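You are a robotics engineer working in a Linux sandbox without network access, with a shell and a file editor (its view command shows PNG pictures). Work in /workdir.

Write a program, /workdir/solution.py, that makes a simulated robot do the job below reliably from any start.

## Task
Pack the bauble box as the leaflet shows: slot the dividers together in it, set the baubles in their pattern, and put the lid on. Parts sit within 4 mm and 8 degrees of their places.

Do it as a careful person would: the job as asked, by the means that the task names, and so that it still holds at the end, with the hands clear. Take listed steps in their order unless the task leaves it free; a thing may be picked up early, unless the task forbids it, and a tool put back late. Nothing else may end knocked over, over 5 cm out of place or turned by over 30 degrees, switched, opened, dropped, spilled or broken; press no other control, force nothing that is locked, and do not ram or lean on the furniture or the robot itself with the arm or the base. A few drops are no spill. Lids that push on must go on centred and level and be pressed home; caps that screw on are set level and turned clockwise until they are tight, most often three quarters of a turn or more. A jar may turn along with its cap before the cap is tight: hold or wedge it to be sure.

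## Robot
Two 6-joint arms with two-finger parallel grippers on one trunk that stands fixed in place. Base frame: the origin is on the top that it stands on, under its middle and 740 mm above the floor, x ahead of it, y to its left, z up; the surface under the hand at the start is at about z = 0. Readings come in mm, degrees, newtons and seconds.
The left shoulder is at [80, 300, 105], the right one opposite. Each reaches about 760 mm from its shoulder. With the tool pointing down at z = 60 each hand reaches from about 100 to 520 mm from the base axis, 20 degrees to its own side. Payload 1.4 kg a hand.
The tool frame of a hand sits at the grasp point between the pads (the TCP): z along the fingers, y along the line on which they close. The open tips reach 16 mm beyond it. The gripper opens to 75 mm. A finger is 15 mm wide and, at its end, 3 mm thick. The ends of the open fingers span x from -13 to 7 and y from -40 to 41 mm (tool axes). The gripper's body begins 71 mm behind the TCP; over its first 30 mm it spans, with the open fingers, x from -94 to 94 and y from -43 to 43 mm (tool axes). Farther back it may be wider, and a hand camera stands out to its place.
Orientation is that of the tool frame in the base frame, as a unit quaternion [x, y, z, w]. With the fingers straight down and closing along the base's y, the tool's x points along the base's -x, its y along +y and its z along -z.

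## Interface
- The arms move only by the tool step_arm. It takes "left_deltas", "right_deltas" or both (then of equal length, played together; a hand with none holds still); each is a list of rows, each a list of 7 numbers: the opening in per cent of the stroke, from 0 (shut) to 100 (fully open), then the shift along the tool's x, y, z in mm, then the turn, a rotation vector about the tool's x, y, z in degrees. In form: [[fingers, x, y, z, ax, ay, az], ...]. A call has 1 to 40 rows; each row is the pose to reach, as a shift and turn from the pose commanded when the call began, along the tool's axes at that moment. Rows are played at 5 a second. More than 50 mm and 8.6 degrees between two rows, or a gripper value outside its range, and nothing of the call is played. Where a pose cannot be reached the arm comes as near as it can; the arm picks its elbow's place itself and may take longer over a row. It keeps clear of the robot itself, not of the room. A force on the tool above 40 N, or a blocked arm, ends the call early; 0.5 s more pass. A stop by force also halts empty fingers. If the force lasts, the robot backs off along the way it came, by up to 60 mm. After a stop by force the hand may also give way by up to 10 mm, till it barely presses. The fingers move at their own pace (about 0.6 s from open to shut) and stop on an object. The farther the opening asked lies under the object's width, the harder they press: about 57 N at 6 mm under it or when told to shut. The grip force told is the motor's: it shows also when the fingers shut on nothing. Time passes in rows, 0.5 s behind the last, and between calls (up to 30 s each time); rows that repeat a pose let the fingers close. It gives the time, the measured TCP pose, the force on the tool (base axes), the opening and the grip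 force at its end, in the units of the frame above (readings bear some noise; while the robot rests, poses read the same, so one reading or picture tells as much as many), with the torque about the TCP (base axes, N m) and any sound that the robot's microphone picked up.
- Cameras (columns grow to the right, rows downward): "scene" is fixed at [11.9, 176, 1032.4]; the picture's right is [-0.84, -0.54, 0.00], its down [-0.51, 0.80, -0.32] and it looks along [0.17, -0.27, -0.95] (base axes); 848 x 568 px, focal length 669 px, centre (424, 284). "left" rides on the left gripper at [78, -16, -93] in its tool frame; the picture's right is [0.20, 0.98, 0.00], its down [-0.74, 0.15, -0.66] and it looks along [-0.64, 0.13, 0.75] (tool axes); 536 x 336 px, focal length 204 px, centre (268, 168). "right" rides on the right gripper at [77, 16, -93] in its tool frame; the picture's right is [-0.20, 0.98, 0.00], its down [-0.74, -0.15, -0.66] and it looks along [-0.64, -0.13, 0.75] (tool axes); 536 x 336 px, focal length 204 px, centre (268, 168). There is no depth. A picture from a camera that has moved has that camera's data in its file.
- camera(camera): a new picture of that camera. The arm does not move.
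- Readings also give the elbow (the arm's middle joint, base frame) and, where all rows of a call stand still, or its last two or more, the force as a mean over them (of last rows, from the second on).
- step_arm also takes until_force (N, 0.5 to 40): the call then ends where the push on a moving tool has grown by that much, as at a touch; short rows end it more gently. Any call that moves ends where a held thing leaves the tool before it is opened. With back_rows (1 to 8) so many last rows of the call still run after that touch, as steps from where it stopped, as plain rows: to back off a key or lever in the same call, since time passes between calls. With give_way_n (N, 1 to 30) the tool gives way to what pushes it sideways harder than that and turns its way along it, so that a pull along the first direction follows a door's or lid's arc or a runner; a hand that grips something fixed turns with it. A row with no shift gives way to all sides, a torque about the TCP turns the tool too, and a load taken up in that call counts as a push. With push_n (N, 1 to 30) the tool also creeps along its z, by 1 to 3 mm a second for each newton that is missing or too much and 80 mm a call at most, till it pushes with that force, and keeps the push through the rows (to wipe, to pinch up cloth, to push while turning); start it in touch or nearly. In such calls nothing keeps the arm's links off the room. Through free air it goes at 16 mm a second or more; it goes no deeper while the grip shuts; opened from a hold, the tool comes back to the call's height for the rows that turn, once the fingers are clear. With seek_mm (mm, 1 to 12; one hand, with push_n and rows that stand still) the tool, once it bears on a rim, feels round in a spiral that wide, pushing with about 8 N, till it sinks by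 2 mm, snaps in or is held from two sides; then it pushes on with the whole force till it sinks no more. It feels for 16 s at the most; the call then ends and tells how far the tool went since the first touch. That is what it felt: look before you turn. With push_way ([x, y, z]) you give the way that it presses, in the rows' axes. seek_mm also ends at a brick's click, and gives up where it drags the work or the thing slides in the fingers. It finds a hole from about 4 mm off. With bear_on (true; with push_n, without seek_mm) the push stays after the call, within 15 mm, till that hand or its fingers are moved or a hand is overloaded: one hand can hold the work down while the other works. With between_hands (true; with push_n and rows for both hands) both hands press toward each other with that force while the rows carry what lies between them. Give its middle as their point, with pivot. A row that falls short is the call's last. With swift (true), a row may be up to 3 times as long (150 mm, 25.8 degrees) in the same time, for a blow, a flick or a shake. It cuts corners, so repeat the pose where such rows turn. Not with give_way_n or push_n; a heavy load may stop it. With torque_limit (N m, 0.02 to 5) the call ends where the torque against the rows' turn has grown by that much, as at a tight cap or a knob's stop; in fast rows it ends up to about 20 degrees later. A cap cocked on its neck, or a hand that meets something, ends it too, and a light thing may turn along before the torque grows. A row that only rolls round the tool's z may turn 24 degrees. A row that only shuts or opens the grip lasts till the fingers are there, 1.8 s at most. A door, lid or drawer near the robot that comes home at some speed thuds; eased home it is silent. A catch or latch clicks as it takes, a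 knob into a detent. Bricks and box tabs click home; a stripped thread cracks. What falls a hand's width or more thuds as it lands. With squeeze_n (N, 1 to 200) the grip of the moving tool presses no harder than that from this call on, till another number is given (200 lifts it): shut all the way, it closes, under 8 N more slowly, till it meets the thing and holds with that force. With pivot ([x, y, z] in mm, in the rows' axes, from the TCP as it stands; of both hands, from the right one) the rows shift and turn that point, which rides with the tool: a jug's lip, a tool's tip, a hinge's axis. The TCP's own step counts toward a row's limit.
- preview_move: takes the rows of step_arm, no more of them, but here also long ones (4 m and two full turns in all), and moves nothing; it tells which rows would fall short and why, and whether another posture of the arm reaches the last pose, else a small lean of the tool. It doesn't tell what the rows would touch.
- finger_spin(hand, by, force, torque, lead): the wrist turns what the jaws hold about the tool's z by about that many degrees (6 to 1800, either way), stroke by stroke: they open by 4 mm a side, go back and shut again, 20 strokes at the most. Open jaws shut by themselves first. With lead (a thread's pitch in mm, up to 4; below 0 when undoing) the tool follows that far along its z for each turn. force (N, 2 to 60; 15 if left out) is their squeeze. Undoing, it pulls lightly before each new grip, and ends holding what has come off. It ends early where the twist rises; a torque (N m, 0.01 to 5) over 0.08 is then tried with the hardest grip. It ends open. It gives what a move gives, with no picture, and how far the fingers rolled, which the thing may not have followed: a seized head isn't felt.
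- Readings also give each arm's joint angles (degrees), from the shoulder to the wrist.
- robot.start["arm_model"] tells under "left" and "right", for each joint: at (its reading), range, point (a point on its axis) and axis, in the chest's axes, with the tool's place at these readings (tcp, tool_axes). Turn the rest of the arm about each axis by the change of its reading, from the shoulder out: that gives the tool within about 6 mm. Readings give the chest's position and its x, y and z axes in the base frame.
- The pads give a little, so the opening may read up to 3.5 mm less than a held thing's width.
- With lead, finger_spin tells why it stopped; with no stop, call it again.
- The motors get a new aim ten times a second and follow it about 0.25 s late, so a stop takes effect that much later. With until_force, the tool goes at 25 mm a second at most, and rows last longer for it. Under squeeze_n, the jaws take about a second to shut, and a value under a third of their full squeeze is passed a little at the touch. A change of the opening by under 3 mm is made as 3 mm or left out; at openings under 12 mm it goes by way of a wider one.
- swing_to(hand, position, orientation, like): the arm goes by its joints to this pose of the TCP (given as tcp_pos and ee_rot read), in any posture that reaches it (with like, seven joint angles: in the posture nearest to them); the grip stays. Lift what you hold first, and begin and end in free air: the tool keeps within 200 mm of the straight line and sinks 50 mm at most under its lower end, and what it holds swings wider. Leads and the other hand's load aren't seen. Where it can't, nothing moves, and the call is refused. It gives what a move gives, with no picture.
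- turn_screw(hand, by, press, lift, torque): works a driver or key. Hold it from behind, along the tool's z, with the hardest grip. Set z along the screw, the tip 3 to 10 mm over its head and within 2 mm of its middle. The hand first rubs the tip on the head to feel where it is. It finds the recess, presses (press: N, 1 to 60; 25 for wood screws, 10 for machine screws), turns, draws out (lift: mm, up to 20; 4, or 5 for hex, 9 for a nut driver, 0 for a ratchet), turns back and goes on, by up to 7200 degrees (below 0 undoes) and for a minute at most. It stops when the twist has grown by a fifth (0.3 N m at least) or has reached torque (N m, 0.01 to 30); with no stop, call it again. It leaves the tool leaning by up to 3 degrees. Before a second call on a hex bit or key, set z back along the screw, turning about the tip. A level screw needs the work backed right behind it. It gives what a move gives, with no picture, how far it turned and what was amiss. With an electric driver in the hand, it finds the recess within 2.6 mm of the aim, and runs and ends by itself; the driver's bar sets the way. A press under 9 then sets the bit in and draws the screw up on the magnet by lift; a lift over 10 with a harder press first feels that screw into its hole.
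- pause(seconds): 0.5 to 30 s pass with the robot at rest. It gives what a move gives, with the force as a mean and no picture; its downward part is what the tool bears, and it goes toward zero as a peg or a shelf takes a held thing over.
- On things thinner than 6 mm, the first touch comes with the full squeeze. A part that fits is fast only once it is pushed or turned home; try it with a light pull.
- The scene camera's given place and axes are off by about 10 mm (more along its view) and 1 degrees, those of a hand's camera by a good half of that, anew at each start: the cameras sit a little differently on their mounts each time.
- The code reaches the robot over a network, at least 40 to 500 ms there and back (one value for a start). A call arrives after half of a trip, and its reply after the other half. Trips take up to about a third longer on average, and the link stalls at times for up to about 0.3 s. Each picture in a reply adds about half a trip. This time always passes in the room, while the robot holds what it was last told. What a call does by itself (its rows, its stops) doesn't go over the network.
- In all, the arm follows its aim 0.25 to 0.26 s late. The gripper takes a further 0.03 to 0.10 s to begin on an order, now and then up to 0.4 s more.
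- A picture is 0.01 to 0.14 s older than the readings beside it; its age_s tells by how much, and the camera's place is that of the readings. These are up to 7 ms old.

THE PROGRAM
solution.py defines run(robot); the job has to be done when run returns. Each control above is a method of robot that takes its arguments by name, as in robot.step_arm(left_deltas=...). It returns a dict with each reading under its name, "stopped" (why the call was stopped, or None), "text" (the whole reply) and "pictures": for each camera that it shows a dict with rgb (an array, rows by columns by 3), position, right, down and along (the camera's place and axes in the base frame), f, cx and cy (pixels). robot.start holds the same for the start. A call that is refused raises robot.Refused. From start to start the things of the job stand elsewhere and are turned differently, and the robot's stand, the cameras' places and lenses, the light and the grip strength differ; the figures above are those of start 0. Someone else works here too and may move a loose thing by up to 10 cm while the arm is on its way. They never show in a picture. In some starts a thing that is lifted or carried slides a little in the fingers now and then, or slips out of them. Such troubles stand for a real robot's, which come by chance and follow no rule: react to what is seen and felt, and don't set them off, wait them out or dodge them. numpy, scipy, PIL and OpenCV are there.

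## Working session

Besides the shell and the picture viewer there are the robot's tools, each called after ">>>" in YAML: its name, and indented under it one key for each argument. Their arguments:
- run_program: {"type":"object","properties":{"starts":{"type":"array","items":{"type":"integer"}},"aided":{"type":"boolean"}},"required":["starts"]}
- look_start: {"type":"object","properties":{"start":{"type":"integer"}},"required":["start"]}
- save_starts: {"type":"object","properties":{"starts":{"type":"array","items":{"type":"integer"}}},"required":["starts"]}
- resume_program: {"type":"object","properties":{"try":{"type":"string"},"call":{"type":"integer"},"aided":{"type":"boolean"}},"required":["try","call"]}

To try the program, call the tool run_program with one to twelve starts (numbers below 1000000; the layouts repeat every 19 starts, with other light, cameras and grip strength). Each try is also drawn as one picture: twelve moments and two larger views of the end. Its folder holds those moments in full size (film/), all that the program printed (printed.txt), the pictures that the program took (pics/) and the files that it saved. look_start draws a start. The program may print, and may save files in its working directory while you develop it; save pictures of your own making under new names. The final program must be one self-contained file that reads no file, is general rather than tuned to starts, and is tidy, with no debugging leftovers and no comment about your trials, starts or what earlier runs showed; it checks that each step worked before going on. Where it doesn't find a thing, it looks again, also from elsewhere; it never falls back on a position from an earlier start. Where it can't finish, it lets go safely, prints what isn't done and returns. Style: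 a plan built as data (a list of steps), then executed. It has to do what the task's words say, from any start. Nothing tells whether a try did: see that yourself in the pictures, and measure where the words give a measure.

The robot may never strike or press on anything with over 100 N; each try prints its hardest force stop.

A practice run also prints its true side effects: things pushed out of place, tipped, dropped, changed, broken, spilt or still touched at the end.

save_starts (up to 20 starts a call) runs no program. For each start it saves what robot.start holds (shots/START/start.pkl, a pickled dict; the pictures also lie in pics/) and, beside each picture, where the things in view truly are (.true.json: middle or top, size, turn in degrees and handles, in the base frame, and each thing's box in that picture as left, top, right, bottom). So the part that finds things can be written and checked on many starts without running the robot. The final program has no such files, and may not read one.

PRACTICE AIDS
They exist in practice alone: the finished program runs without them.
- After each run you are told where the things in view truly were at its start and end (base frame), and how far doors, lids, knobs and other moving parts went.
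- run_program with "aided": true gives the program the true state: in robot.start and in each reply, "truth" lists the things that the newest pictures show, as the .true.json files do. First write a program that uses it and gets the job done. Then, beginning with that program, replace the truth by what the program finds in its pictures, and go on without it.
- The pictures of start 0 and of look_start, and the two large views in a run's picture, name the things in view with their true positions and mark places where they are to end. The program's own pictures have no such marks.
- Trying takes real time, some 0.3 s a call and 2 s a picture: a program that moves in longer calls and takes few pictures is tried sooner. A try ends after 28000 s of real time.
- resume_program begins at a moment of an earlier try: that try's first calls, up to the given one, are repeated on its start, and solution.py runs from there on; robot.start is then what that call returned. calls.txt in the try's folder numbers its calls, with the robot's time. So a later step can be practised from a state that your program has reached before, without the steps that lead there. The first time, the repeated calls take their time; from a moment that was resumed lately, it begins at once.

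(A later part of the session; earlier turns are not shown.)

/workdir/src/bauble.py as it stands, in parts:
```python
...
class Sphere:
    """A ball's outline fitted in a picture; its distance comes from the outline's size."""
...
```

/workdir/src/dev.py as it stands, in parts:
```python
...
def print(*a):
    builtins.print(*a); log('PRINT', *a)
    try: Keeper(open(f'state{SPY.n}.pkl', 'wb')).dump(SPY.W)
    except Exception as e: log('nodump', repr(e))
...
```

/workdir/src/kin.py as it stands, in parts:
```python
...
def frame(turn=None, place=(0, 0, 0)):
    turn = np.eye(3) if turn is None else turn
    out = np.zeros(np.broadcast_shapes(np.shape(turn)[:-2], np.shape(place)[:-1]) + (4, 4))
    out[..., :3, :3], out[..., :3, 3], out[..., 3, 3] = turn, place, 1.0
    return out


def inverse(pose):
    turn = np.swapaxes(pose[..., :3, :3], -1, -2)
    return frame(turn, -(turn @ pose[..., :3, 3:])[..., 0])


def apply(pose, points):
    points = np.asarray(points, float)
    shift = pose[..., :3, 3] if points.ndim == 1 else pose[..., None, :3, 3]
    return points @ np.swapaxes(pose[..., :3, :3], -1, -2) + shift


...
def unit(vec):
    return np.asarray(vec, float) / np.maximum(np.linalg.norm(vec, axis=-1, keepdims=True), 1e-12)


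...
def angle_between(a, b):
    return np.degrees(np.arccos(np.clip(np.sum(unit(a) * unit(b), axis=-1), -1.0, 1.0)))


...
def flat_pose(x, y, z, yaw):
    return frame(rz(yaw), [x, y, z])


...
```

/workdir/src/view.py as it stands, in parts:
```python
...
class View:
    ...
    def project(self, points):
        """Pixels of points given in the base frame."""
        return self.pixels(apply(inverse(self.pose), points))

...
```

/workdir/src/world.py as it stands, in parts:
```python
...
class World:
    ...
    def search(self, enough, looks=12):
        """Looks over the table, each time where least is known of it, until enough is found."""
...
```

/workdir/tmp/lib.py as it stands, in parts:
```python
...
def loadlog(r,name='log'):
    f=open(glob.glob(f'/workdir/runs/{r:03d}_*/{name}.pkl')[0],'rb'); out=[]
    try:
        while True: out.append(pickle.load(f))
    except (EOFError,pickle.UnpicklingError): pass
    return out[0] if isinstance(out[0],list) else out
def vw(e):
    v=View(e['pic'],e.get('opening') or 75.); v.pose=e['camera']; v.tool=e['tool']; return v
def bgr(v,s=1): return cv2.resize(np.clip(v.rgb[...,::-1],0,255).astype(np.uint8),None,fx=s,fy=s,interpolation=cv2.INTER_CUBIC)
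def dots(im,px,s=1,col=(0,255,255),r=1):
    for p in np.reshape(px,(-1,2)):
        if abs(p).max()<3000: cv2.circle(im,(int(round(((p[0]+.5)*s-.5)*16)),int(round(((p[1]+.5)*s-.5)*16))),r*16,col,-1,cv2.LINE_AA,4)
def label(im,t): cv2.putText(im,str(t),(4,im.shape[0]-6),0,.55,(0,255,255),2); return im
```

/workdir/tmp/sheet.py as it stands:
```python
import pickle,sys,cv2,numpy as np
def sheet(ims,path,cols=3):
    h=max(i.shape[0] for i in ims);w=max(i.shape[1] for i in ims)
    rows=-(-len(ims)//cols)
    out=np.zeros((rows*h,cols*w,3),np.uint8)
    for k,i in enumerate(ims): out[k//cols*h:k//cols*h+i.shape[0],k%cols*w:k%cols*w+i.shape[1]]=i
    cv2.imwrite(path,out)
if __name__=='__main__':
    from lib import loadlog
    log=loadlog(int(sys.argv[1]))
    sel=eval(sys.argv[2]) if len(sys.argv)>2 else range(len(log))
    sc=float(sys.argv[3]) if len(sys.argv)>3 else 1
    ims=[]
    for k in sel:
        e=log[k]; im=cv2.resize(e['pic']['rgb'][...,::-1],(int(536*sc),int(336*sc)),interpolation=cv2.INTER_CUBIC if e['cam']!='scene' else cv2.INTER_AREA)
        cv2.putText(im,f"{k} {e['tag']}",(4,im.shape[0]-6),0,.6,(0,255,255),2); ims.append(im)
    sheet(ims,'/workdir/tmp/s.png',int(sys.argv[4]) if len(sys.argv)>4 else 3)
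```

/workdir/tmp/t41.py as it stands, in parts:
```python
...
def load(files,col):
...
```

```bash
cd /workdir/tmp; cat > t92.py <<'E'
from lib import *
rows=[]
for run in eval(sys.argv[1]):
    L=loadlog(run); M=loadlog(run,'moves')
    for i,e in enumerate(L[:-1]):
        n=L[i+1]
        if not(e['tag'].endswith('bring_over') and e['held'] and 'bauble' in e['held'][0] and not n['held']): continue
        side=e['cam']; mv=[m for m in M if e['call']<m[0]<n['call'] and side+'_deltas' in m[3]]
        k=[j for j,m in enumerate(mv) if m[3][side+'_deltas'][0][0]>0]
        if not k: continue
        k=k[0]; s=[j for j,m in enumerate(mv) if m[3].get('squeeze_n')==2]; s=s[0] if s else k
        before=mv[s-1][4]; soft=mv[k-1][4]; after=mv[k][4]
        def pose(r): return frame(Rotation.from_quat(r[side+'_ee_rot']).as_matrix(),r[side+'_tcp_pos'])
        hov=[m for m in M if m[0]<e['call']][-1][4]
        held=apply(e['tool'],e['held'][1][:3,3])
        T=[t for t in e['truth'] if 'bauble' in t['name'] and 'box' not in t['name']]; t=min(T,key=lambda t:np.linalg.norm(t['centre']-held))
        c=e['held'][1][:3,3]; d=apply(pose(before),c)-apply(pose(hov),c)
        rel=np.array(t['centre'])+d
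        T=[u for u in n['truth'] if u['name']==t['name']]
        if not T: continue
        u=min(T,key=lambda u:np.linalg.norm(u['centre']-rel))
        v=vw(e); sp=Sphere(v,held,t['name'].split()[0],0.3)
        cen=sp.free+((held-sp.free)@sp.ray)*sp.ray
        fw=unit(e['tool'][:3,0]*[-1,-1,0]); A=np.array([fw,np.cross(UP,fw),UP])
        corner=apply(e['tool'],FINGER_END*[1,0,1])
        rows.append((run,mv[k][0],u['tilt'],rel[2]-25,*(A@(corner-cen)),*(A@(corner-sp.free)),t['tilt'],angle_between(e['tool'][:3,2],-UP),soft[side+'_grasp_force'],before[side+'_force'][2]-after[side+'_force'][2]))
R=np.array(rows); np.set_printoptions(precision=1)
print('run call tilt height corner(3) cornerfree(3) tilt0 pitch force dFz')
print(R[R[:,2]>0]); print(R.mean(0)); print(R.std(0))
for lo,hi in ((0,17),(17,23),(23,28),(28,50)):
    m=(R[:,11]>lo)&(R[:,11]<=hi); print(lo,hi,m.sum(),R[m,2:].mean(0),R[m,2:].std(0))
print(np.corrcoef(R[:,2:].T).round(2))
np.save('rel.npy',R)
E
python3 t92.py "list(range(2738,2750))+[2219,2220,2225,2227,2229,2232,2234,2235,2236,2237,2102,2103,2104,2105,2106,2107,2109,2111]"
```

```text
run call tilt height corner(3) cornerfree(3) tilt0 pitch force dFz
[[2738.   267.    19.    -0.3   -4.9   -0.2   18.2   -4.5   -0.2   17.9    2.    19.5   43.2    3.5]
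 [2739.   345.    17.     2.1   -1.3   -0.2   20.1    0.1    0.    19.     4.    26.    44.1    1.8]
 [2745.   443.    21.     1.2   -0.8    0.    20.3   -1.8    0.2   21.1    2.    20.8    6.3    0.6]
 [2746.   411.    16.    -0.4   -0.8   -0.6   20.8   -0.3   -0.5   20.5    3.    31.    33.7   -1.4]
 [2747.   402.    17.     1.    -3.6   -0.4   18.7   -3.9   -0.5   19.     2.    25.2   36.7    2.1]
 [2220.   357.    20.     1.6   -1.4   -0.2   19.5   -0.7   -0.1   18.9    1.    25.6   33.7   -0.1]]
[2407.8  290.8    0.4    0.3   -3.9   -0.2   19.    -3.7   -0.1   18.8    1.    20.1   21.9    2.3]
[285.  100.9   2.7   0.7   1.8   0.3   1.    2.3   0.4   1.7   1.1   4.2  11.7   1.7]
0 17 64 [ 0.   0.2 -5.1 -0.2 18.7 -4.8 -0.2 18.4  0.9 14.8 21.6  2.1] [ 0.   0.6  1.1  0.4  1.1  2.   0.5  2.   1.2  1.3 11.8  1.6]
17 23 162 [ 0.2  0.2 -4.  -0.1 18.9 -3.9 -0.1 18.8  0.9 20.2 21.9  2.5] [ 2.2  0.6  1.3  0.3  0.8  2.   0.4  1.7  1.   0.4 11.7  1.6]
23 28 27 [ 2.   0.6 -2.1 -0.2 19.5 -1.7 -0.2 19.2  1.6 25.6 20.4  2. ] [ 5.7  0.8  2.1  0.3  1.2  2.4  0.3  1.   1.3  0.4 10.9  1.7]
28 50 14 [ 1.1  0.5 -1.  -0.1 19.6 -0.7 -0.  19.4  1.9 31.9 26.7  1.9] [ 4.1  0.9  2.5  0.4  0.8  2.8  0.4  0.7  1.3  2.  11.1  2.1]
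[[ 1.   0.1  0.1 -0.   0.1  0.1 -0.   0.1  0.2  0.2  0.1 -0.1]
 [ 0.1  1.   0.1  0.   0.1  0.1  0.   0.1  0.1  0.1 -0.  -0.2]
 [ 0.1  0.1  1.   0.1  0.6  0.7  0.1  0.4  0.1  0.6  0.1 -0. ]
 [-0.   0.   0.1  1.   0.1  0.1  0.8  0.1 -0.2  0.1 -0.1 -0. ]
 [ 0.1  0.1  0.6  0.1  1.   0.5  0.1  0.5 -0.1  0.2  0.  -0.1]
 [ 0.1  0.1  0.7  0.1  0.5  1.   0.1 -0.2  0.   0.5  0.   0. ]
 [-0.   0.   0.1  0.8  0.1  0.1  1.   0.  -0.2  0.1  0.1 -0.1]
 [ 0.1  0.1  0.4  0.1  0.5 -0.2  0.   1.   0.   0.2  0.  -0.1]
 [ 0.2  0.1  0.1 -0.2 -0.1  0.  -0.2  0.   1.   0.2  0.  -0.1]
 [ 0.2  0.1  0.6  0.1  0.2  0.5  0.1  0.2  0.2  1.   0.1 -0. ]
 [ 0.1 -0.   0.1 -0.1  0.   0.   0.1  0.   0.   0.1  1.  -0. ]
 [-0.1 -0.2 -0.  -0.  -0.1  0.  -0.1 -0.1 -0.1 -0.  -0.   1. ]]
```

```bash
cd /workdir/tmp; cat > t93.py <<'E'
from lib import *
R=np.load('rel.npy'); sel=list(R[R[:,2]>0])+list(R[(R[:,2]==0)&(R[:,11]>23)][:6])+list(R[(R[:,2]==0)&(R[:,11]<22)][:6])
ims=[]
for r in sel:
    L=loadlog(int(r[0])); e=[e for e in L if e['call']<r[1]][-1]; v=vw(e)
    held=apply(e['tool'],e['held'][1][:3,3]); c=v.project(held)
    s=5; im=bgr(v,s); dots(im,v.project(held),s,r=3); dots(im,v.project(apply(e['tool']@e['held'][1],[0,0,24.])),s,(255,0,0),r=3)
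    dots(im,v.project(apply(e['tool'],[[5.7,4.5,16],[5.7,-4.5,16]])),s,(255,255,0),r=2)
    x,y=int(c[0]*s),int(c[1]*s); im=im[y-150:y+190,x-170:x+170].copy(); ims.append(label(im,f'{r[0]:.0f} p{r[11]:.0f} t{r[2]:.0f}'))
cv2.imwrite('s.png',np.vstack([np.hstack(ims[i:i+6]) for i in range(0,18,6)]))
E
python3 t93.py
```

```text
(no output)
```

View /workdir/tmp/s.png

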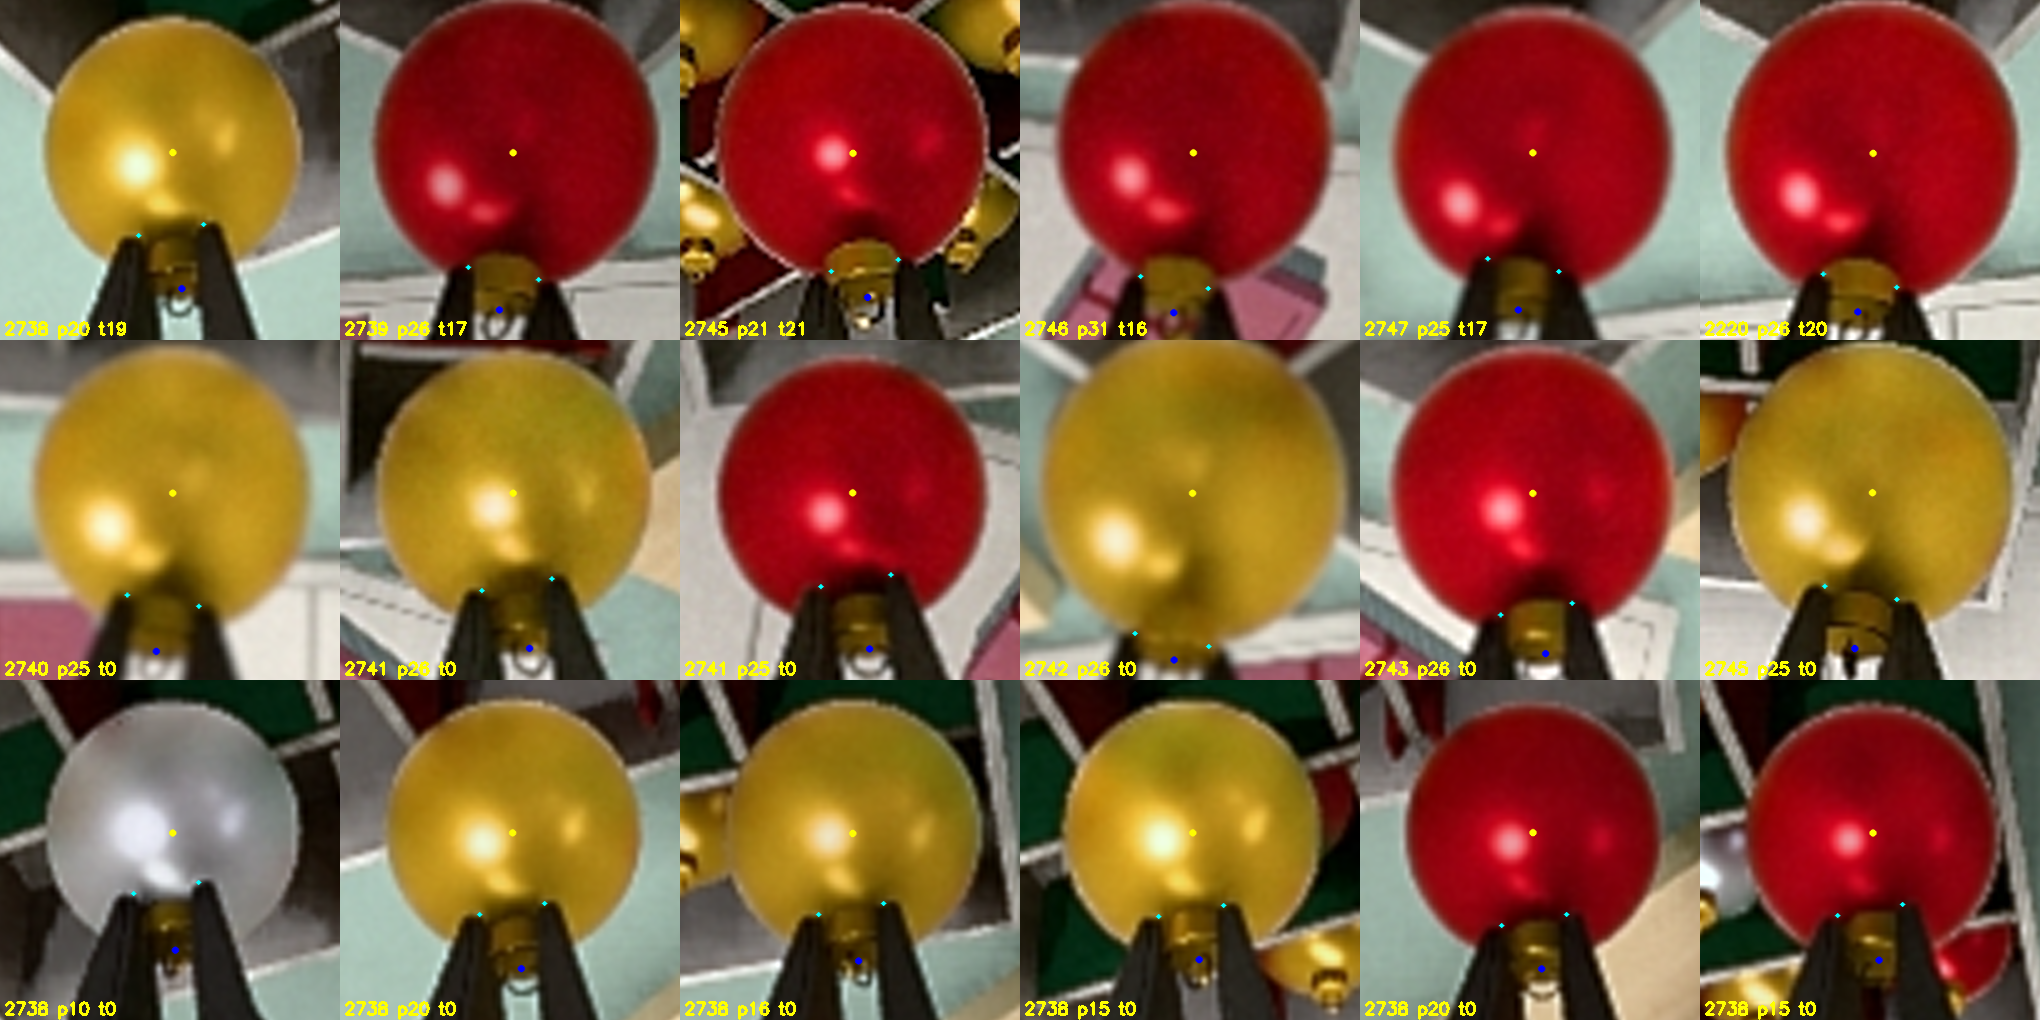

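```bash
cd /workdir; cat runs/027_start*/dev.txt runs/022_start*/dev.txt | grep "pick .*bauble" | awk '{for(i=1;i<=NF;i++){if($i=="cost")c=$(i+1); if($i=="rel")r=$(i+1); if($i=="open")o=$(i+1)}; if(o<20) print int((r+2.5)/5)*5, c, $5}' | sort -n -k1,1 -k2,2 | awk '{a[$1]=a[$1]" "$2($3=="EXC"?"!":"")} END{for(k in a) print k":"a[k]}' | sort -n; cat tmp/t44.py
```

```text
10: 1 1 3 4
15: 0 0 0 0 0 0 0 0 0 0 0 0 0 0 0 0 0 0 0 0 0 1! 1! 1 1 1 1 1 1 1 1 1 1 1 1 1 1 1 1 1 1 1 1 1 1 1 1 1 1 1 1 1 2 2 2 2 2 2 3 5
20: 0! 0! 0 0 0 0 0 0 0 0 0 0 0 0 0 0 0 0 0 0 0 0 0 0 0 0 0 0 0 0 0 0 0 0 0 0 0 0 0 0 0 0 0 0 0 0 0 0 0 0 0 0 0 0 0 1! 1! 1! 1 1 1 1 1 1 1 1 1 1 1 1 1 1 1 1 1 1 1 1 1 1 1 1 1 1 1 1 1 1 1 1 1 1 1 1 1 1 2 2 2 2 2 2 2 2 2 2 2 2 2 2 2 2 2 2 2 2 2 3 3 3 3 4! 4 5
25: 3 3 3 3 3 3 3 3 3 3 3 4 4 4 4 4 5 5 13!
30: 4 4 5 5 5 6! 6 6 6
35: 13
50: 19!
"""whole job on the kinematic mock, perception replaced by truth"""
from mock import *
import time, builtins
import lib
G=lib.__dict__
class DV:
    def hide(s,p): pass
def look(arm):
    v=DV(); v.pose,v.tool,v.arm=arm.pose@arm.mount,arm.pose,arm; arm.robot.t+=.3; arm.robot.pics+=1; return v
Arm.look=look; World.note=lambda W,v:None; World.see_box=lambda W,v,**k:W.box; World.see_cells=lambda *a:None; World.see_table=lambda *a:None
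Grasp.holding=lambda g:True; World.box_stays=lambda *a:True
for K in (Divider,Bauble,Lid):
    K.in_hand=lambda t,v,g:g; K.refit=lambda *a:True
def bref(t,W,v):
    tl=t.tilt; tl=min((0,29,61,90,119),key=lambda x:abs(x-tl)) if tl>7 else 0
    t.pose=frame(turn_onto(rz(bearing_of(t.axis))@ry(tl)@UP),t.place); t.n=getattr(t,'n',0)+1; return True
Bauble.refit=bref; Bauble.sure=lambda t:t.tilt<1 or t.n%2==0
def sits(t,W,p): W.look_at_box(p[:3,3],t.DISTANCES); return True
for K in (Divider,Bauble,Lid): K.sits=sits
G['empty_dimple']=lambda v,d:d
OUT=[]
_pick=G['pick']
def pk(W,g):
    OUT.append(f"{'~' if g.jaws is ROUND_THE_BALL else ''}{g.thing.colour[0]}{g.arm.side[0].upper()}{g.cost:.0f}"); _pick(W,g)
G['pick']=pk; G['print']=lambda *a:OUT.append('\n     <'+' '.join(map(str,a))+'>')
def setup(i,rng,shake=0):
    r=Mock(i); r.pics=0; W=World(r,PLAN); seen={}
    J=float(os.environ.get('J4',0))
    if J:
        for a in W.arms.values():
            v=np.zeros(19); v[3]=J; v[14]=4.3*J; v[4]=rng.normal()*2.5; v[5]=rng.normal()*2.5; v[15]=rng.normal()*5; a.correct(v)
    for t in truth(i)+truth(i,'left')+truth(i,'right'): seen[(t['name'],tuple(t['centre']))]=t
    for (n,c),t in seen.items():
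        c=np.array(c,float)
        if n=='bauble box': W.box=flat_pose(c[0],c[1],0,t['yaw'])
        if 'divider' in n: W.loose.append(Divider(n.split()[0],flat_pose(c[0],c[1],6,t['yaw'])))
        if n=='window lid': W.loose.append(Lid('pink',flat_pose(c[0],c[1],16,t['yaw'])))
        if n.endswith('bauble'):
            ax=rz(rng.random()*360)@ry(t['tilt'])@UP
            W.loose.append(Bauble(n.split()[0],frame(turn_onto(ax),c-3*ax),1))
    W.place_board('red'); W.place_board('green'); W.left_edge=max(580,W.boards['red'][1,3]+200 if 'red' in W.boards else 0)
    if shake:
        for _ in range(50):
            b=moved(W.box,rz(rng.random()*360)@[rng.uniform(60,100),0,0]); old=W.box; W.box=frame(None,[3000,0,0])
            pts=apply(b,grid(*[np.linspace(-72,72,9)]*2,(10,)).T); ok=W.around().gaps(pts).min()>3; W.box=b if ok else old
            if ok: break
    return W
if __name__=='__main__':
  rng=np.random.default_rng(int(sys.argv[2]) if len(sys.argv)>2 else 0)
  for i in eval(sys.argv[1]):
    W=setup(i,rng,len(sys.argv)>3); OUT.clear(); t0=time.time()
    for step in PLAN:
        if W.wanted(step.kind,step.colour)>len(W.known(step.kind,step.colour)): OUT.append('?'); W.packed[step]=step.kind(step.colour,W.box@step.place,1.); W.done.add(step)
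    work(W); leave(W)
    if len(W.done)<len(PLAN): OUT.append('FAILED')
    builtins.print(i,W.box[:2,3].round(),' '.join(OUT[:40]),f't {W.robot.t:.0f} pics {W.robot.pics} cpu {time.time()-t0:.0f}',flush=True)
```

```bash
cd /workdir/tmp; head -3 ../runs/027_start38/calls.txt; tail -2 ../runs/027_start38/calls.txt; cat > t94.py <<'E'
from lib import *
allr=[]
for run in eval(sys.argv[1]):
    L=loadlog(run); T=L[-1]['truth']
    B=[t for t in T if t['name']=='bauble box'][0]; box=flat_pose(*B['centre'][:2],0,B['yaw']); out=[]
    for t in T:
        if t['name'].endswith('bauble'):
            p=apply(inverse(box),t['centre'])[:2]; d=p-np.round(p/47)*47; out.append((np.linalg.norm(d),t['tilt'])); allr.append((*d,*np.round(p/47)))
    print(run,len(out),'worst',' '.join(f'{d:.1f}' for d,_ in sorted(out)[::-1][:4]),'tilt',max(t for _,t in out), [ (t['name'][:5],t['tilt']) for t in T if 'bauble' not in t['name'] and t['tilt']>1 and 'leaf' not in t['name']])
A=np.array(allr); print('rms',np.sqrt((A[:,:2]**2).sum(1).mean()), 'radial bias',(A[:,:2]*A[:,2:]).sum()/np.abs(A[:,2:]).sum())
E
python3 t94.py "range(2738,2750)"
```

```text
1 0.9 s swing_to
2 1.7 s swing_to
3 3.9 s step_arm
435 602.3 s step_arm
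436 604.7 s step_arm
2738 9 worst 2.6 2.2 1.5 1.2 tilt 0 []
2739 9 worst 1.6 1.5 1.4 1.4 tilt 0 []
2740 9 worst 2.3 1.9 1.7 1.1 tilt 0 [('green', 2)]
2741 9 worst 2.6 2.3 2.3 2.0 tilt 0 []
2742 9 worst 2.3 2.1 1.7 1.6 tilt 0 []
2743 9 worst 2.1 2.0 1.0 0.9 tilt 0 []
2744 9 worst 2.7 2.4 2.3 1.8 tilt 0 []
2745 9 worst 3.2 2.0 2.0 1.6 tilt 0 []
2746 9 worst 3.2 1.7 1.4 1.2 tilt 0 []
2747 9 worst 2.8 2.4 2.4 1.3 tilt 0 []
2748 9 worst 1.6 1.3 1.3 1.1 tilt 0 []
2749 9 worst 3.0 1.6 1.5 1.4 tilt 0 []
rms 1.4779420295790464 radial bias -0.08111005950221667
```

```bash
cd /workdir/tmp; cat > t95.py <<'E'
import re,glob,numpy as np
R=[]
for f in sorted(glob.glob('/workdir/runs/027_start*/dev.txt')):
    for l in open(f):
        m=re.search(r'sits (\w+) (\d+) ev ([\d.]+) SLOT\| est-true \[(.*?)\] tilt \d+/(\d+)',l)
        if m:
            d=np.array(m[4].split(),float); R.append((int(f.split('start')[1][:2]),21.5*np.sin(np.radians(int(m[2]))),np.hypot(*d[:2]),int(m[5]),float(m[3]),m[1]=='True'))
R=np.array(R); np.set_printoptions(precision=1,suppress=True)
u=R[R[:,3]==0]; print(len(u),(u[:,1]-u[:,2]).mean(),(u[:,1]-u[:,2]).std())
print(u[(u[:,1]>2.7)|(u[:,2]>2.9)])
E
python3 t95.py; awk '$1>650 && $1<1430' ../runs/027_start45/dev.txt | grep -v " box \[" | cut -c1-170 | head -120
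```

```text
225 -0.14575011021193326 0.570965407007631
[[41.   3.   2.6  0.   2.9  1. ]
 [45.   2.2  3.   0.   2.7  1. ]
 [45.   3.   2.9  0.   2.5  1. ]
 [45.   3.4  2.9  0.   3.1  1. ]
 [45.   3.4  3.9  0.   3.3  1. ]
 [45.   2.6  3.   0.   3.   1. ]
 [45.   3.   2.9  0.   3.6  1. ]
 [45.   3.7  3.9  0.   8.8  0. ]
 [45.   3.4  3.1  0.   5.1  1. ]
 [46.   3.7  3.4  0.   9.6  0. ]
 [46.   3.4  3.3  0.   3.1  1. ]
 [46.   3.4  3.3  0.   3.4  1. ]
 [47.   3.   2.8  0.   3.4  1. ]
 [49.   2.6  3.   0.   3.6  1. ]
 [49.   2.6  3.   0.   3.5  1. ]]
 650.9 #406 p89     held open 8.0 [ 9.7  0.4 34.8] | est-true [1.3 2.1 0.7] tilt 0/1 
 650.9 #406 p89   over True [20.5  6.9 99.7 49.5 90.8  3. ]
 655.6 #409 p89      down [ 0.3 -0.8  0.2]
 662.9 #414 p90   sits True 4 ev 2.6 SLOT| est-true [-1.5  1.5  0. ] tilt 0/0
 662.9 #414 p90 STEP gold bauble at the fourth side None
 666.1 #416 p91     refit True [ 365.1 -118.4   30. ] | est-true [5.1 0.6 0. ] tilt 0/0 raw 1 ev 3.36 1.00 1.00 0.89
 666.1 #416 p91   inspect the red bauble True [ 365.1 -118.4   30. ] | est-true [5.1 0.6 0. ] tilt 0/0
 674.5 #419 p92     refit True [ 359.1 -118.5   29.6] | est-true [-0.9  0.5 -0.4] tilt 0/0 raw 1 ev 5.17 1.00 0.98 0.89
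 681.3 #425 p92      down [ 0.4  0.1 -0. ]
 683.5 #428 p93     held open 8.2 [11.6 -0.3 34.9] | est-true [-1.7  1.6  0. ] tilt 0/3 
 685.7 #429 p93   pick None right the red bauble cost 2 rel 21 open 8.2 [ 34.4   4.2 101.5  54.   91.8   4.4]
 688.2 #431 p94     held open 8.2 [12.2 -0.2 35.1] | est-true [-2.7  5.1 -1.8] tilt 0/2 
 688.2 #431 p94   over True [53.9 39.6 52.4 67.3 90.3  1.3]
 689.9 #432 p94       line come_down z 101 miss [-0.9  0.5 -5.7] [-0.2  0.7 -0.1] F [4.4, 5.2, 1.4]
 694.0 #436 p94       line come_down z 69 miss [-1.5 -1.4 -4.8] [0.1 0.7 0. ] F [3.0, 5.1, 1.5]
 698.4 #441 p94      down [-0.7 -0.5 -0.3]
 709.5 #450 p97   sits False 1 ev 5.2 SLOT| est-true [-6.1 -4.   0. ] tilt 0/21
 709.5 #450 p97 STEP red bauble in the first corner EXC
 709.5 #450 p97 PRINT red bauble in the first corner: the red bauble in the first corner doesn't sit right
 713.6 #451 p97   recover None
 716.7 #453 p98     refit True [357.   84.4  22. ] | est-true [-8.3  0.4 -3.8] tilt 104/21 raw 104 ev 0.30 1.00 0.27 0.59
 723.0 #455 p99     refit False [357.   84.4  22. ] | est-true [-8.3  0.4 -3.8] tilt 104/21 raw 104 ev 0.30 0.42 0.52 0.55
 725.2 #457 p100     refit True [357.   84.4  22. ] | est-true [-8.8 -0.2 -1.1] tilt 50/21 raw 50 ev 2.63 0.52 0.48 0.66
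 725.2 #457 p100   inspect the red bauble True [357.   84.4  22. ] | est-true [-8.8 -0.2 -1.1] tilt 50/21
 728.0 #459 p101     refit False [357.   84.4  22. ] | est-true [-8.8 -0.2 -1.1] tilt 50/21 raw 50 ev 2.63 0.60 0.33 0.75
 732.0 #462 p101      down [ 0.1  0.8 -0.2]
 736.0 #464 p101   roll_back None
 738.7 #466 p102     refit True [357.   84.4  22. ] | est-true [-6.9  1.3 -1.1] tilt 50/24 raw 50 ev 3.35 0.63 0.39 0.84
 738.7 #466 p102   inspect the red bauble True [357.   84.4  22. ] | est-true [-6.9  1.3 -1.1] tilt 50/24
 742.0 #468 p103     refit False [357.   84.4  22. ] | est-true [-6.9  1.3 -1.1] tilt 50/24 raw 50 ev 3.35 0.50 0.17 0.76
 746.8 #472 p103      down [-1.1  0.5 -0.2]
 750.6 #474 p103   roll_back None
 753.1 #476 p104     refit True [357.   84.4  22. ] | est-true [-5.9  1.3 -1.1] tilt 51/26 raw 51 ev 3.28 0.68 0.37 0.85
 753.1 #476 p104   inspect the red bauble True [357.   84.4  22. ] | est-true [-5.9  1.3 -1.1] tilt 51/26
 756.5 #478 p105     refit False [357.   84.4  22. ] | est-true [-5.9  1.3 -1.1] tilt 51/26 raw 51 ev 3.28 0.50 0.20 0.77
 762.1 #483 p105      down [ 0.  -0.8  1. ]
 766.3 #485 p105   roll_back None
 768.8 #487 p106     refit True [357.   84.4  22. ] | est-true [-4.1  0.5 -1. ] tilt 48/27 raw 48 ev 3.35 0.70 0.50 0.79
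 768.8 #487 p106   inspect the red bauble True [357.   84.4  22. ] | est-true [-4.1  0.5 -1. ] tilt 48/27
 774.1 #489 p107     refit True [363.8  86.2  22.4] | est-true [ 2.7  2.3 -0.6] tilt 48/27 raw 48 ev 3.35 0.55 0.58 0.61
 779.6 #494 p107      down [0.7 0.3 3.1]
 783.4 #496 p107   roll_back None
 791.4 #502 p110   sits False 48 ev 3.3 SLOT| est-true [-6.8 -5.1  0. ] tilt 0/28
 791.4 #502 p110 STEP red bauble in the first corner EXC
 791.4 #502 p110 PRINT red bauble in the first corner: the red bauble in the first corner doesn't sit right
 797.3 #504 p110   recover None
 800.2 #506 p111     refit True [365.   84.9  22.2] | est-true [ 3.1  0.8 -0.1] tilt 29/28 raw 29 ev 2.39 1.00 0.68 0.85
 800.2 #506 p111   inspect the red bauble True [365.   84.9  22.2] | est-true [ 3.1  0.8 -0.1] tilt 29/28
 804.1 #508 p112     refit False [365.   84.9  22.2] | est-true [ 3.1  0.8 -0.1] tilt 29/28 raw 29 ev 2.39 0.48 0.52 0.53
 809.5 #513 p112       line come_down z 55 miss [ 1.1 -0.8  3.6] [-0.  -0.3 -0.2] F [-2.2, 1.4, 3.2]
 811.2 #515 p112      down [ 1.3 -1.4  3.9]
 815.0 #517 p112   roll_back None
 818.9 #519 p113     refit True [359.2  79.7  22.2] | est-true [3.2 2.7 0.2] tilt 0/0 raw 3 ev 2.77 0.62 0.59 0.86
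 818.9 #519 p113   inspect the red bauble True [359.2  79.7  22.2] | est-true [3.2 2.7 0.2] tilt 0/0
 821.1 #521 p114   sits True 9 ev 3.1 SLOT| est-true [0.2 2.9 0. ] tilt 0/0
 821.1 #521 p114 STEP red bauble in the first corner None
 824.0 #523 p115     refit True [ 302.6 -119.9   30.1] | est-true [ 5.7  0.5 -0.4] tilt 33/30 raw 33 ev 2.48 1.00 0.87 0.84
 824.0 #523 p115   inspect the red bauble True [ 302.6 -119.9   30.1] | est-true [ 5.7  0.5 -0.4] tilt 33/30
 829.3 #525 p116     dimple [235.  -60.4  30. ] [240.  -58.4  30. ]
 841.0 #529 p117     refit True [ 295.1 -119.8   29.8] | est-true [-1.8  0.7 -0.7] tilt 32/30 raw 32 ev 5.00 1.00 0.63 0.87
 848.6 #536 p117      down [1.2 0.9 0.6]
 850.7 #539 p118     held open 36.0 [-0.4 -0.8  7.1] | est-true [-2.6  1.2  0.8] tilt 32/28 
 853.0 #540 p118   pick None right the red bauble cost 10 rel 7 open 36.0 [ 35.6  -5.4 117.8  52.6  70.4 -51.6]
 855.3 #542 p119     held open 36.0 [ 0.3 -0.2  7.4] | est-true [-3.3  0.6 -1.6] tilt 3/3 
 858.7 #544 p119      down [ 0.2 -0.5  1.2]
 863.2 #547 p119   put_down None
 863.2 #547 p119   relay True
 865.3 #549 p120     refit True [234.5 -56.4  30.1] | est-true [-3.5  0.6  0.1] tilt 0/1 raw 1 ev 2.95 1.00 0.78 0.93
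 865.3 #549 p120   inspect the red bauble True [234.5 -56.4  30.1] | est-true [-3.5  0.6  0.1] tilt 0/1
 874.8 #552 p121     refit True [242.6 -56.4  30.1] | est-true [4.6 0.6 0.1] tilt 0/1 raw 1 ev 4.92 1.00 0.85 0.88
 874.8 #552 p121   pick EXC left the red bauble cost 1 rel 20 open 22.0 [66.1 16.8 86.3 58.3 91.3  6.1]
 874.8 #552 p121 STEP red bauble in the second corner EXC
 874.8 #552 p121 PRINT red bauble in the second corner: the red bauble doesn't lie as it did
 879.3 #553 p121   recover None
 882.6 #555 p122     refit True [233.  -57.5  30. ] | est-true [-5.  -0.5 -0. ] tilt 0/1 raw 1 ev 3.53 1.00 0.95 1.00
 882.6 #555 p122   inspect the red bauble True [233.  -57.5  30. ] | est-true [-5.  -0.5 -0. ] tilt 0/1
 891.0 #558 p123     refit False [233.  -57.5  30. ] | est-true [-5.  -0.5 -0. ] tilt 0/1 raw 1 ev 3.53 1.00 0.45 0.85
 896.9 #563 p123       line come_down z 64 miss [ 1.  -2.2  5.2] [ 0.1 -0.5 -0. ] F [0.9, -0.4, 5.1]
 898.5 #565 p123      down [ 0.7 -2.3  4.9]
 900.0 #566 p123   pick EXC left the red bauble cost 1 rel 20 open 0.0 [66.4 16.6 97.7 46.4 91.5  6.2]
 900.0 #566 p123 STEP red bauble in the second corner EXC
 900.0 #566 p123 PRINT red bauble in the second corner: the fingers missed the red bauble
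 906.0 #569 p123   recover None
 909.3 #571 p124     refit True [232.7 -57.3  29.9] | est-true [-4.3 -1.3 -0.1] tilt 0/1 raw 1 ev 3.62 1.00 1.00 0.99
 909.3 #571 p124   inspect the red bauble True [232.7 -57.3  29.9] | est-true [-4.3 -1.3 -0.1] tilt 0/1
 918.0 #574 p125     refit False [232.7 -57.3  29.9] | est-true [-4.3 -1.3 -0.1] tilt 0/1 raw 1 ev 3.62 1.00 0.47 0.86
 922.2 #577 p125       line come_down z 64 miss [ 1.2 -1.8  5.8] [-0.2 -0.4 -0.1] F [0.3, -0.4, 5.6]
 923.8 #579 p125      down [ 1.1 -1.9  5.8]
 923.8 #579 p125   pick EXC left the red bauble cost 2 rel 15 open 22.0 [ 65.9  21.4  90.6  54.   83.  -23.1]
 923.8 #579 p125 STEP red bauble in the second corner EXC
 923.8 #579 p125 PRINT red bauble in the second corner: the fingers don't get down to the red bauble
 929.3 #581 p125   recover None
 932.8 #583 p126     refit True [232.4 -57.6  29.9] | est-true [-4.6 -1.6 -0.1] tilt 0/0 raw 1 ev 3.27 1.00 0.98 1.00
 932.8 #583 p126   inspect the red bauble True [232.4 -57.6  29.9] | est-true [-4.6 -1.6 -0.1] tilt 0/0
 941.1 #586 p127     refit False [232.4 -57.6  29.9] | est-true [-4.6 -1.6 -0.1] tilt 0/0 raw 1 ev 3.27 1.00 0.17 0.86
 948.0 #592 p127      down [0.6 0.3 0.8]
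 950.5 #596 p128     held open 7.8 [-0.5  1.3 32.7] | est-true [2.8 0.6 3.3] tilt 0/6 
 952.7 #597 p128   pick None left the red bauble cost 2 rel 15 open 7.8 [65.9 22.1 78.9 68.7 98.3 35.3]
 955.0 #599 p129     held open 7.8 [-0.3  1.3 33.8] | est-true [2.3 2.2 1.9] tilt 0/6 
 955.0 #599 p129   over True [31.4 33.3 62.9 70.6 93.6 13.2]
 960.7 #604 p129       line come_down z 65 miss [-0.1  0.3 -5.6] [-0.2  0.5  0.1] F [3.9, -1.8, 1.1]
 966.0 #610 p129      down [ 0.1 -0.3  0.8]
 973.0 #615 p130   sits True 9 ev 3.3 SLOT| est-true [-3.9  0.2  0. ] tilt 0/0
 973.0 #615 p130 STEP red bauble in the second corner None
 976.4 #617 p131     refit True [ 304.  -182.9   30. ] | est-true [ 6.   0.1 -0. ] tilt 0/0 raw 1 ev 3.27 0.98 1.00 0.90
 976.4 #617 p131   inspect the red bauble True [ 304.  -182.9   30. ] | est-true [ 6.   0.1 -0. ] tilt 0/0
 981.5 #619 p132     refit True [ 303.6 -182.1   31. ] | est-true [5.6 0.9 1. ] tilt 0/0 raw 0 ev 4.88 1.00 0.80 0.91
 989.5 #626 p132      down [-0.2  0.3 -1.5]
 991.4 #629 p133     held open 8.0 [10.1  0.  33.9] | est-true [5.3 1.5 0.9] tilt 0/1 
 993.7 #630 p133   pick None left the red bauble cost 5 rel 25 open 8.0 [64.9 48.  39.1 67.  91.3  4.8]
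 996.7 #632 p134     held open 8.0 [ 8.7  0.1 34.1] | est-true [1.5 2.3 0.8] tilt 0/1 
 996.7 #632 p134   over True [19.3 16.9 88.  51.  90.4  1.2]
1002.9 #637 p134      down [ 0.5 -0.   0.9]
1010.1 #642 p135   sits True 2 ev 3.4 SLOT| est-true [-0.2  0.1  0. ] tilt 0/0
1010.1 #642 p135 STEP red bauble in the third corner None
1014.1 #644 p136     refit True [ 454.6 -262.6   18.1] | est-true [ 8.1 -0.7  2.2] tilt 46/90 raw 46 ev 0.66 1.00 1.00 1.00
1024.3 #647 p137     refit True [ 446.8 -260.3   17.8] | est-true [ 0.9  0.8 -0. ] tilt 88/90 raw 88 ev 1.06 1.00 0.90 1.00
1026.9 #649 p138     refit True [ 444.8 -263.3   17.1] | est-true [-1.1 -2.3 -0.8] tilt 88/90 raw 88 ev 3.32 1.00 0.95 0.89
1026.9 #649 p138   inspect the red bauble True [ 444.8 -263.3   17.1] | est-true [-1.1 -2.3 -0.8] tilt 88/90
1033.4 #651 p139     dimple [235.  -60.4  30. ] [232.  -55.4  30. ]
```

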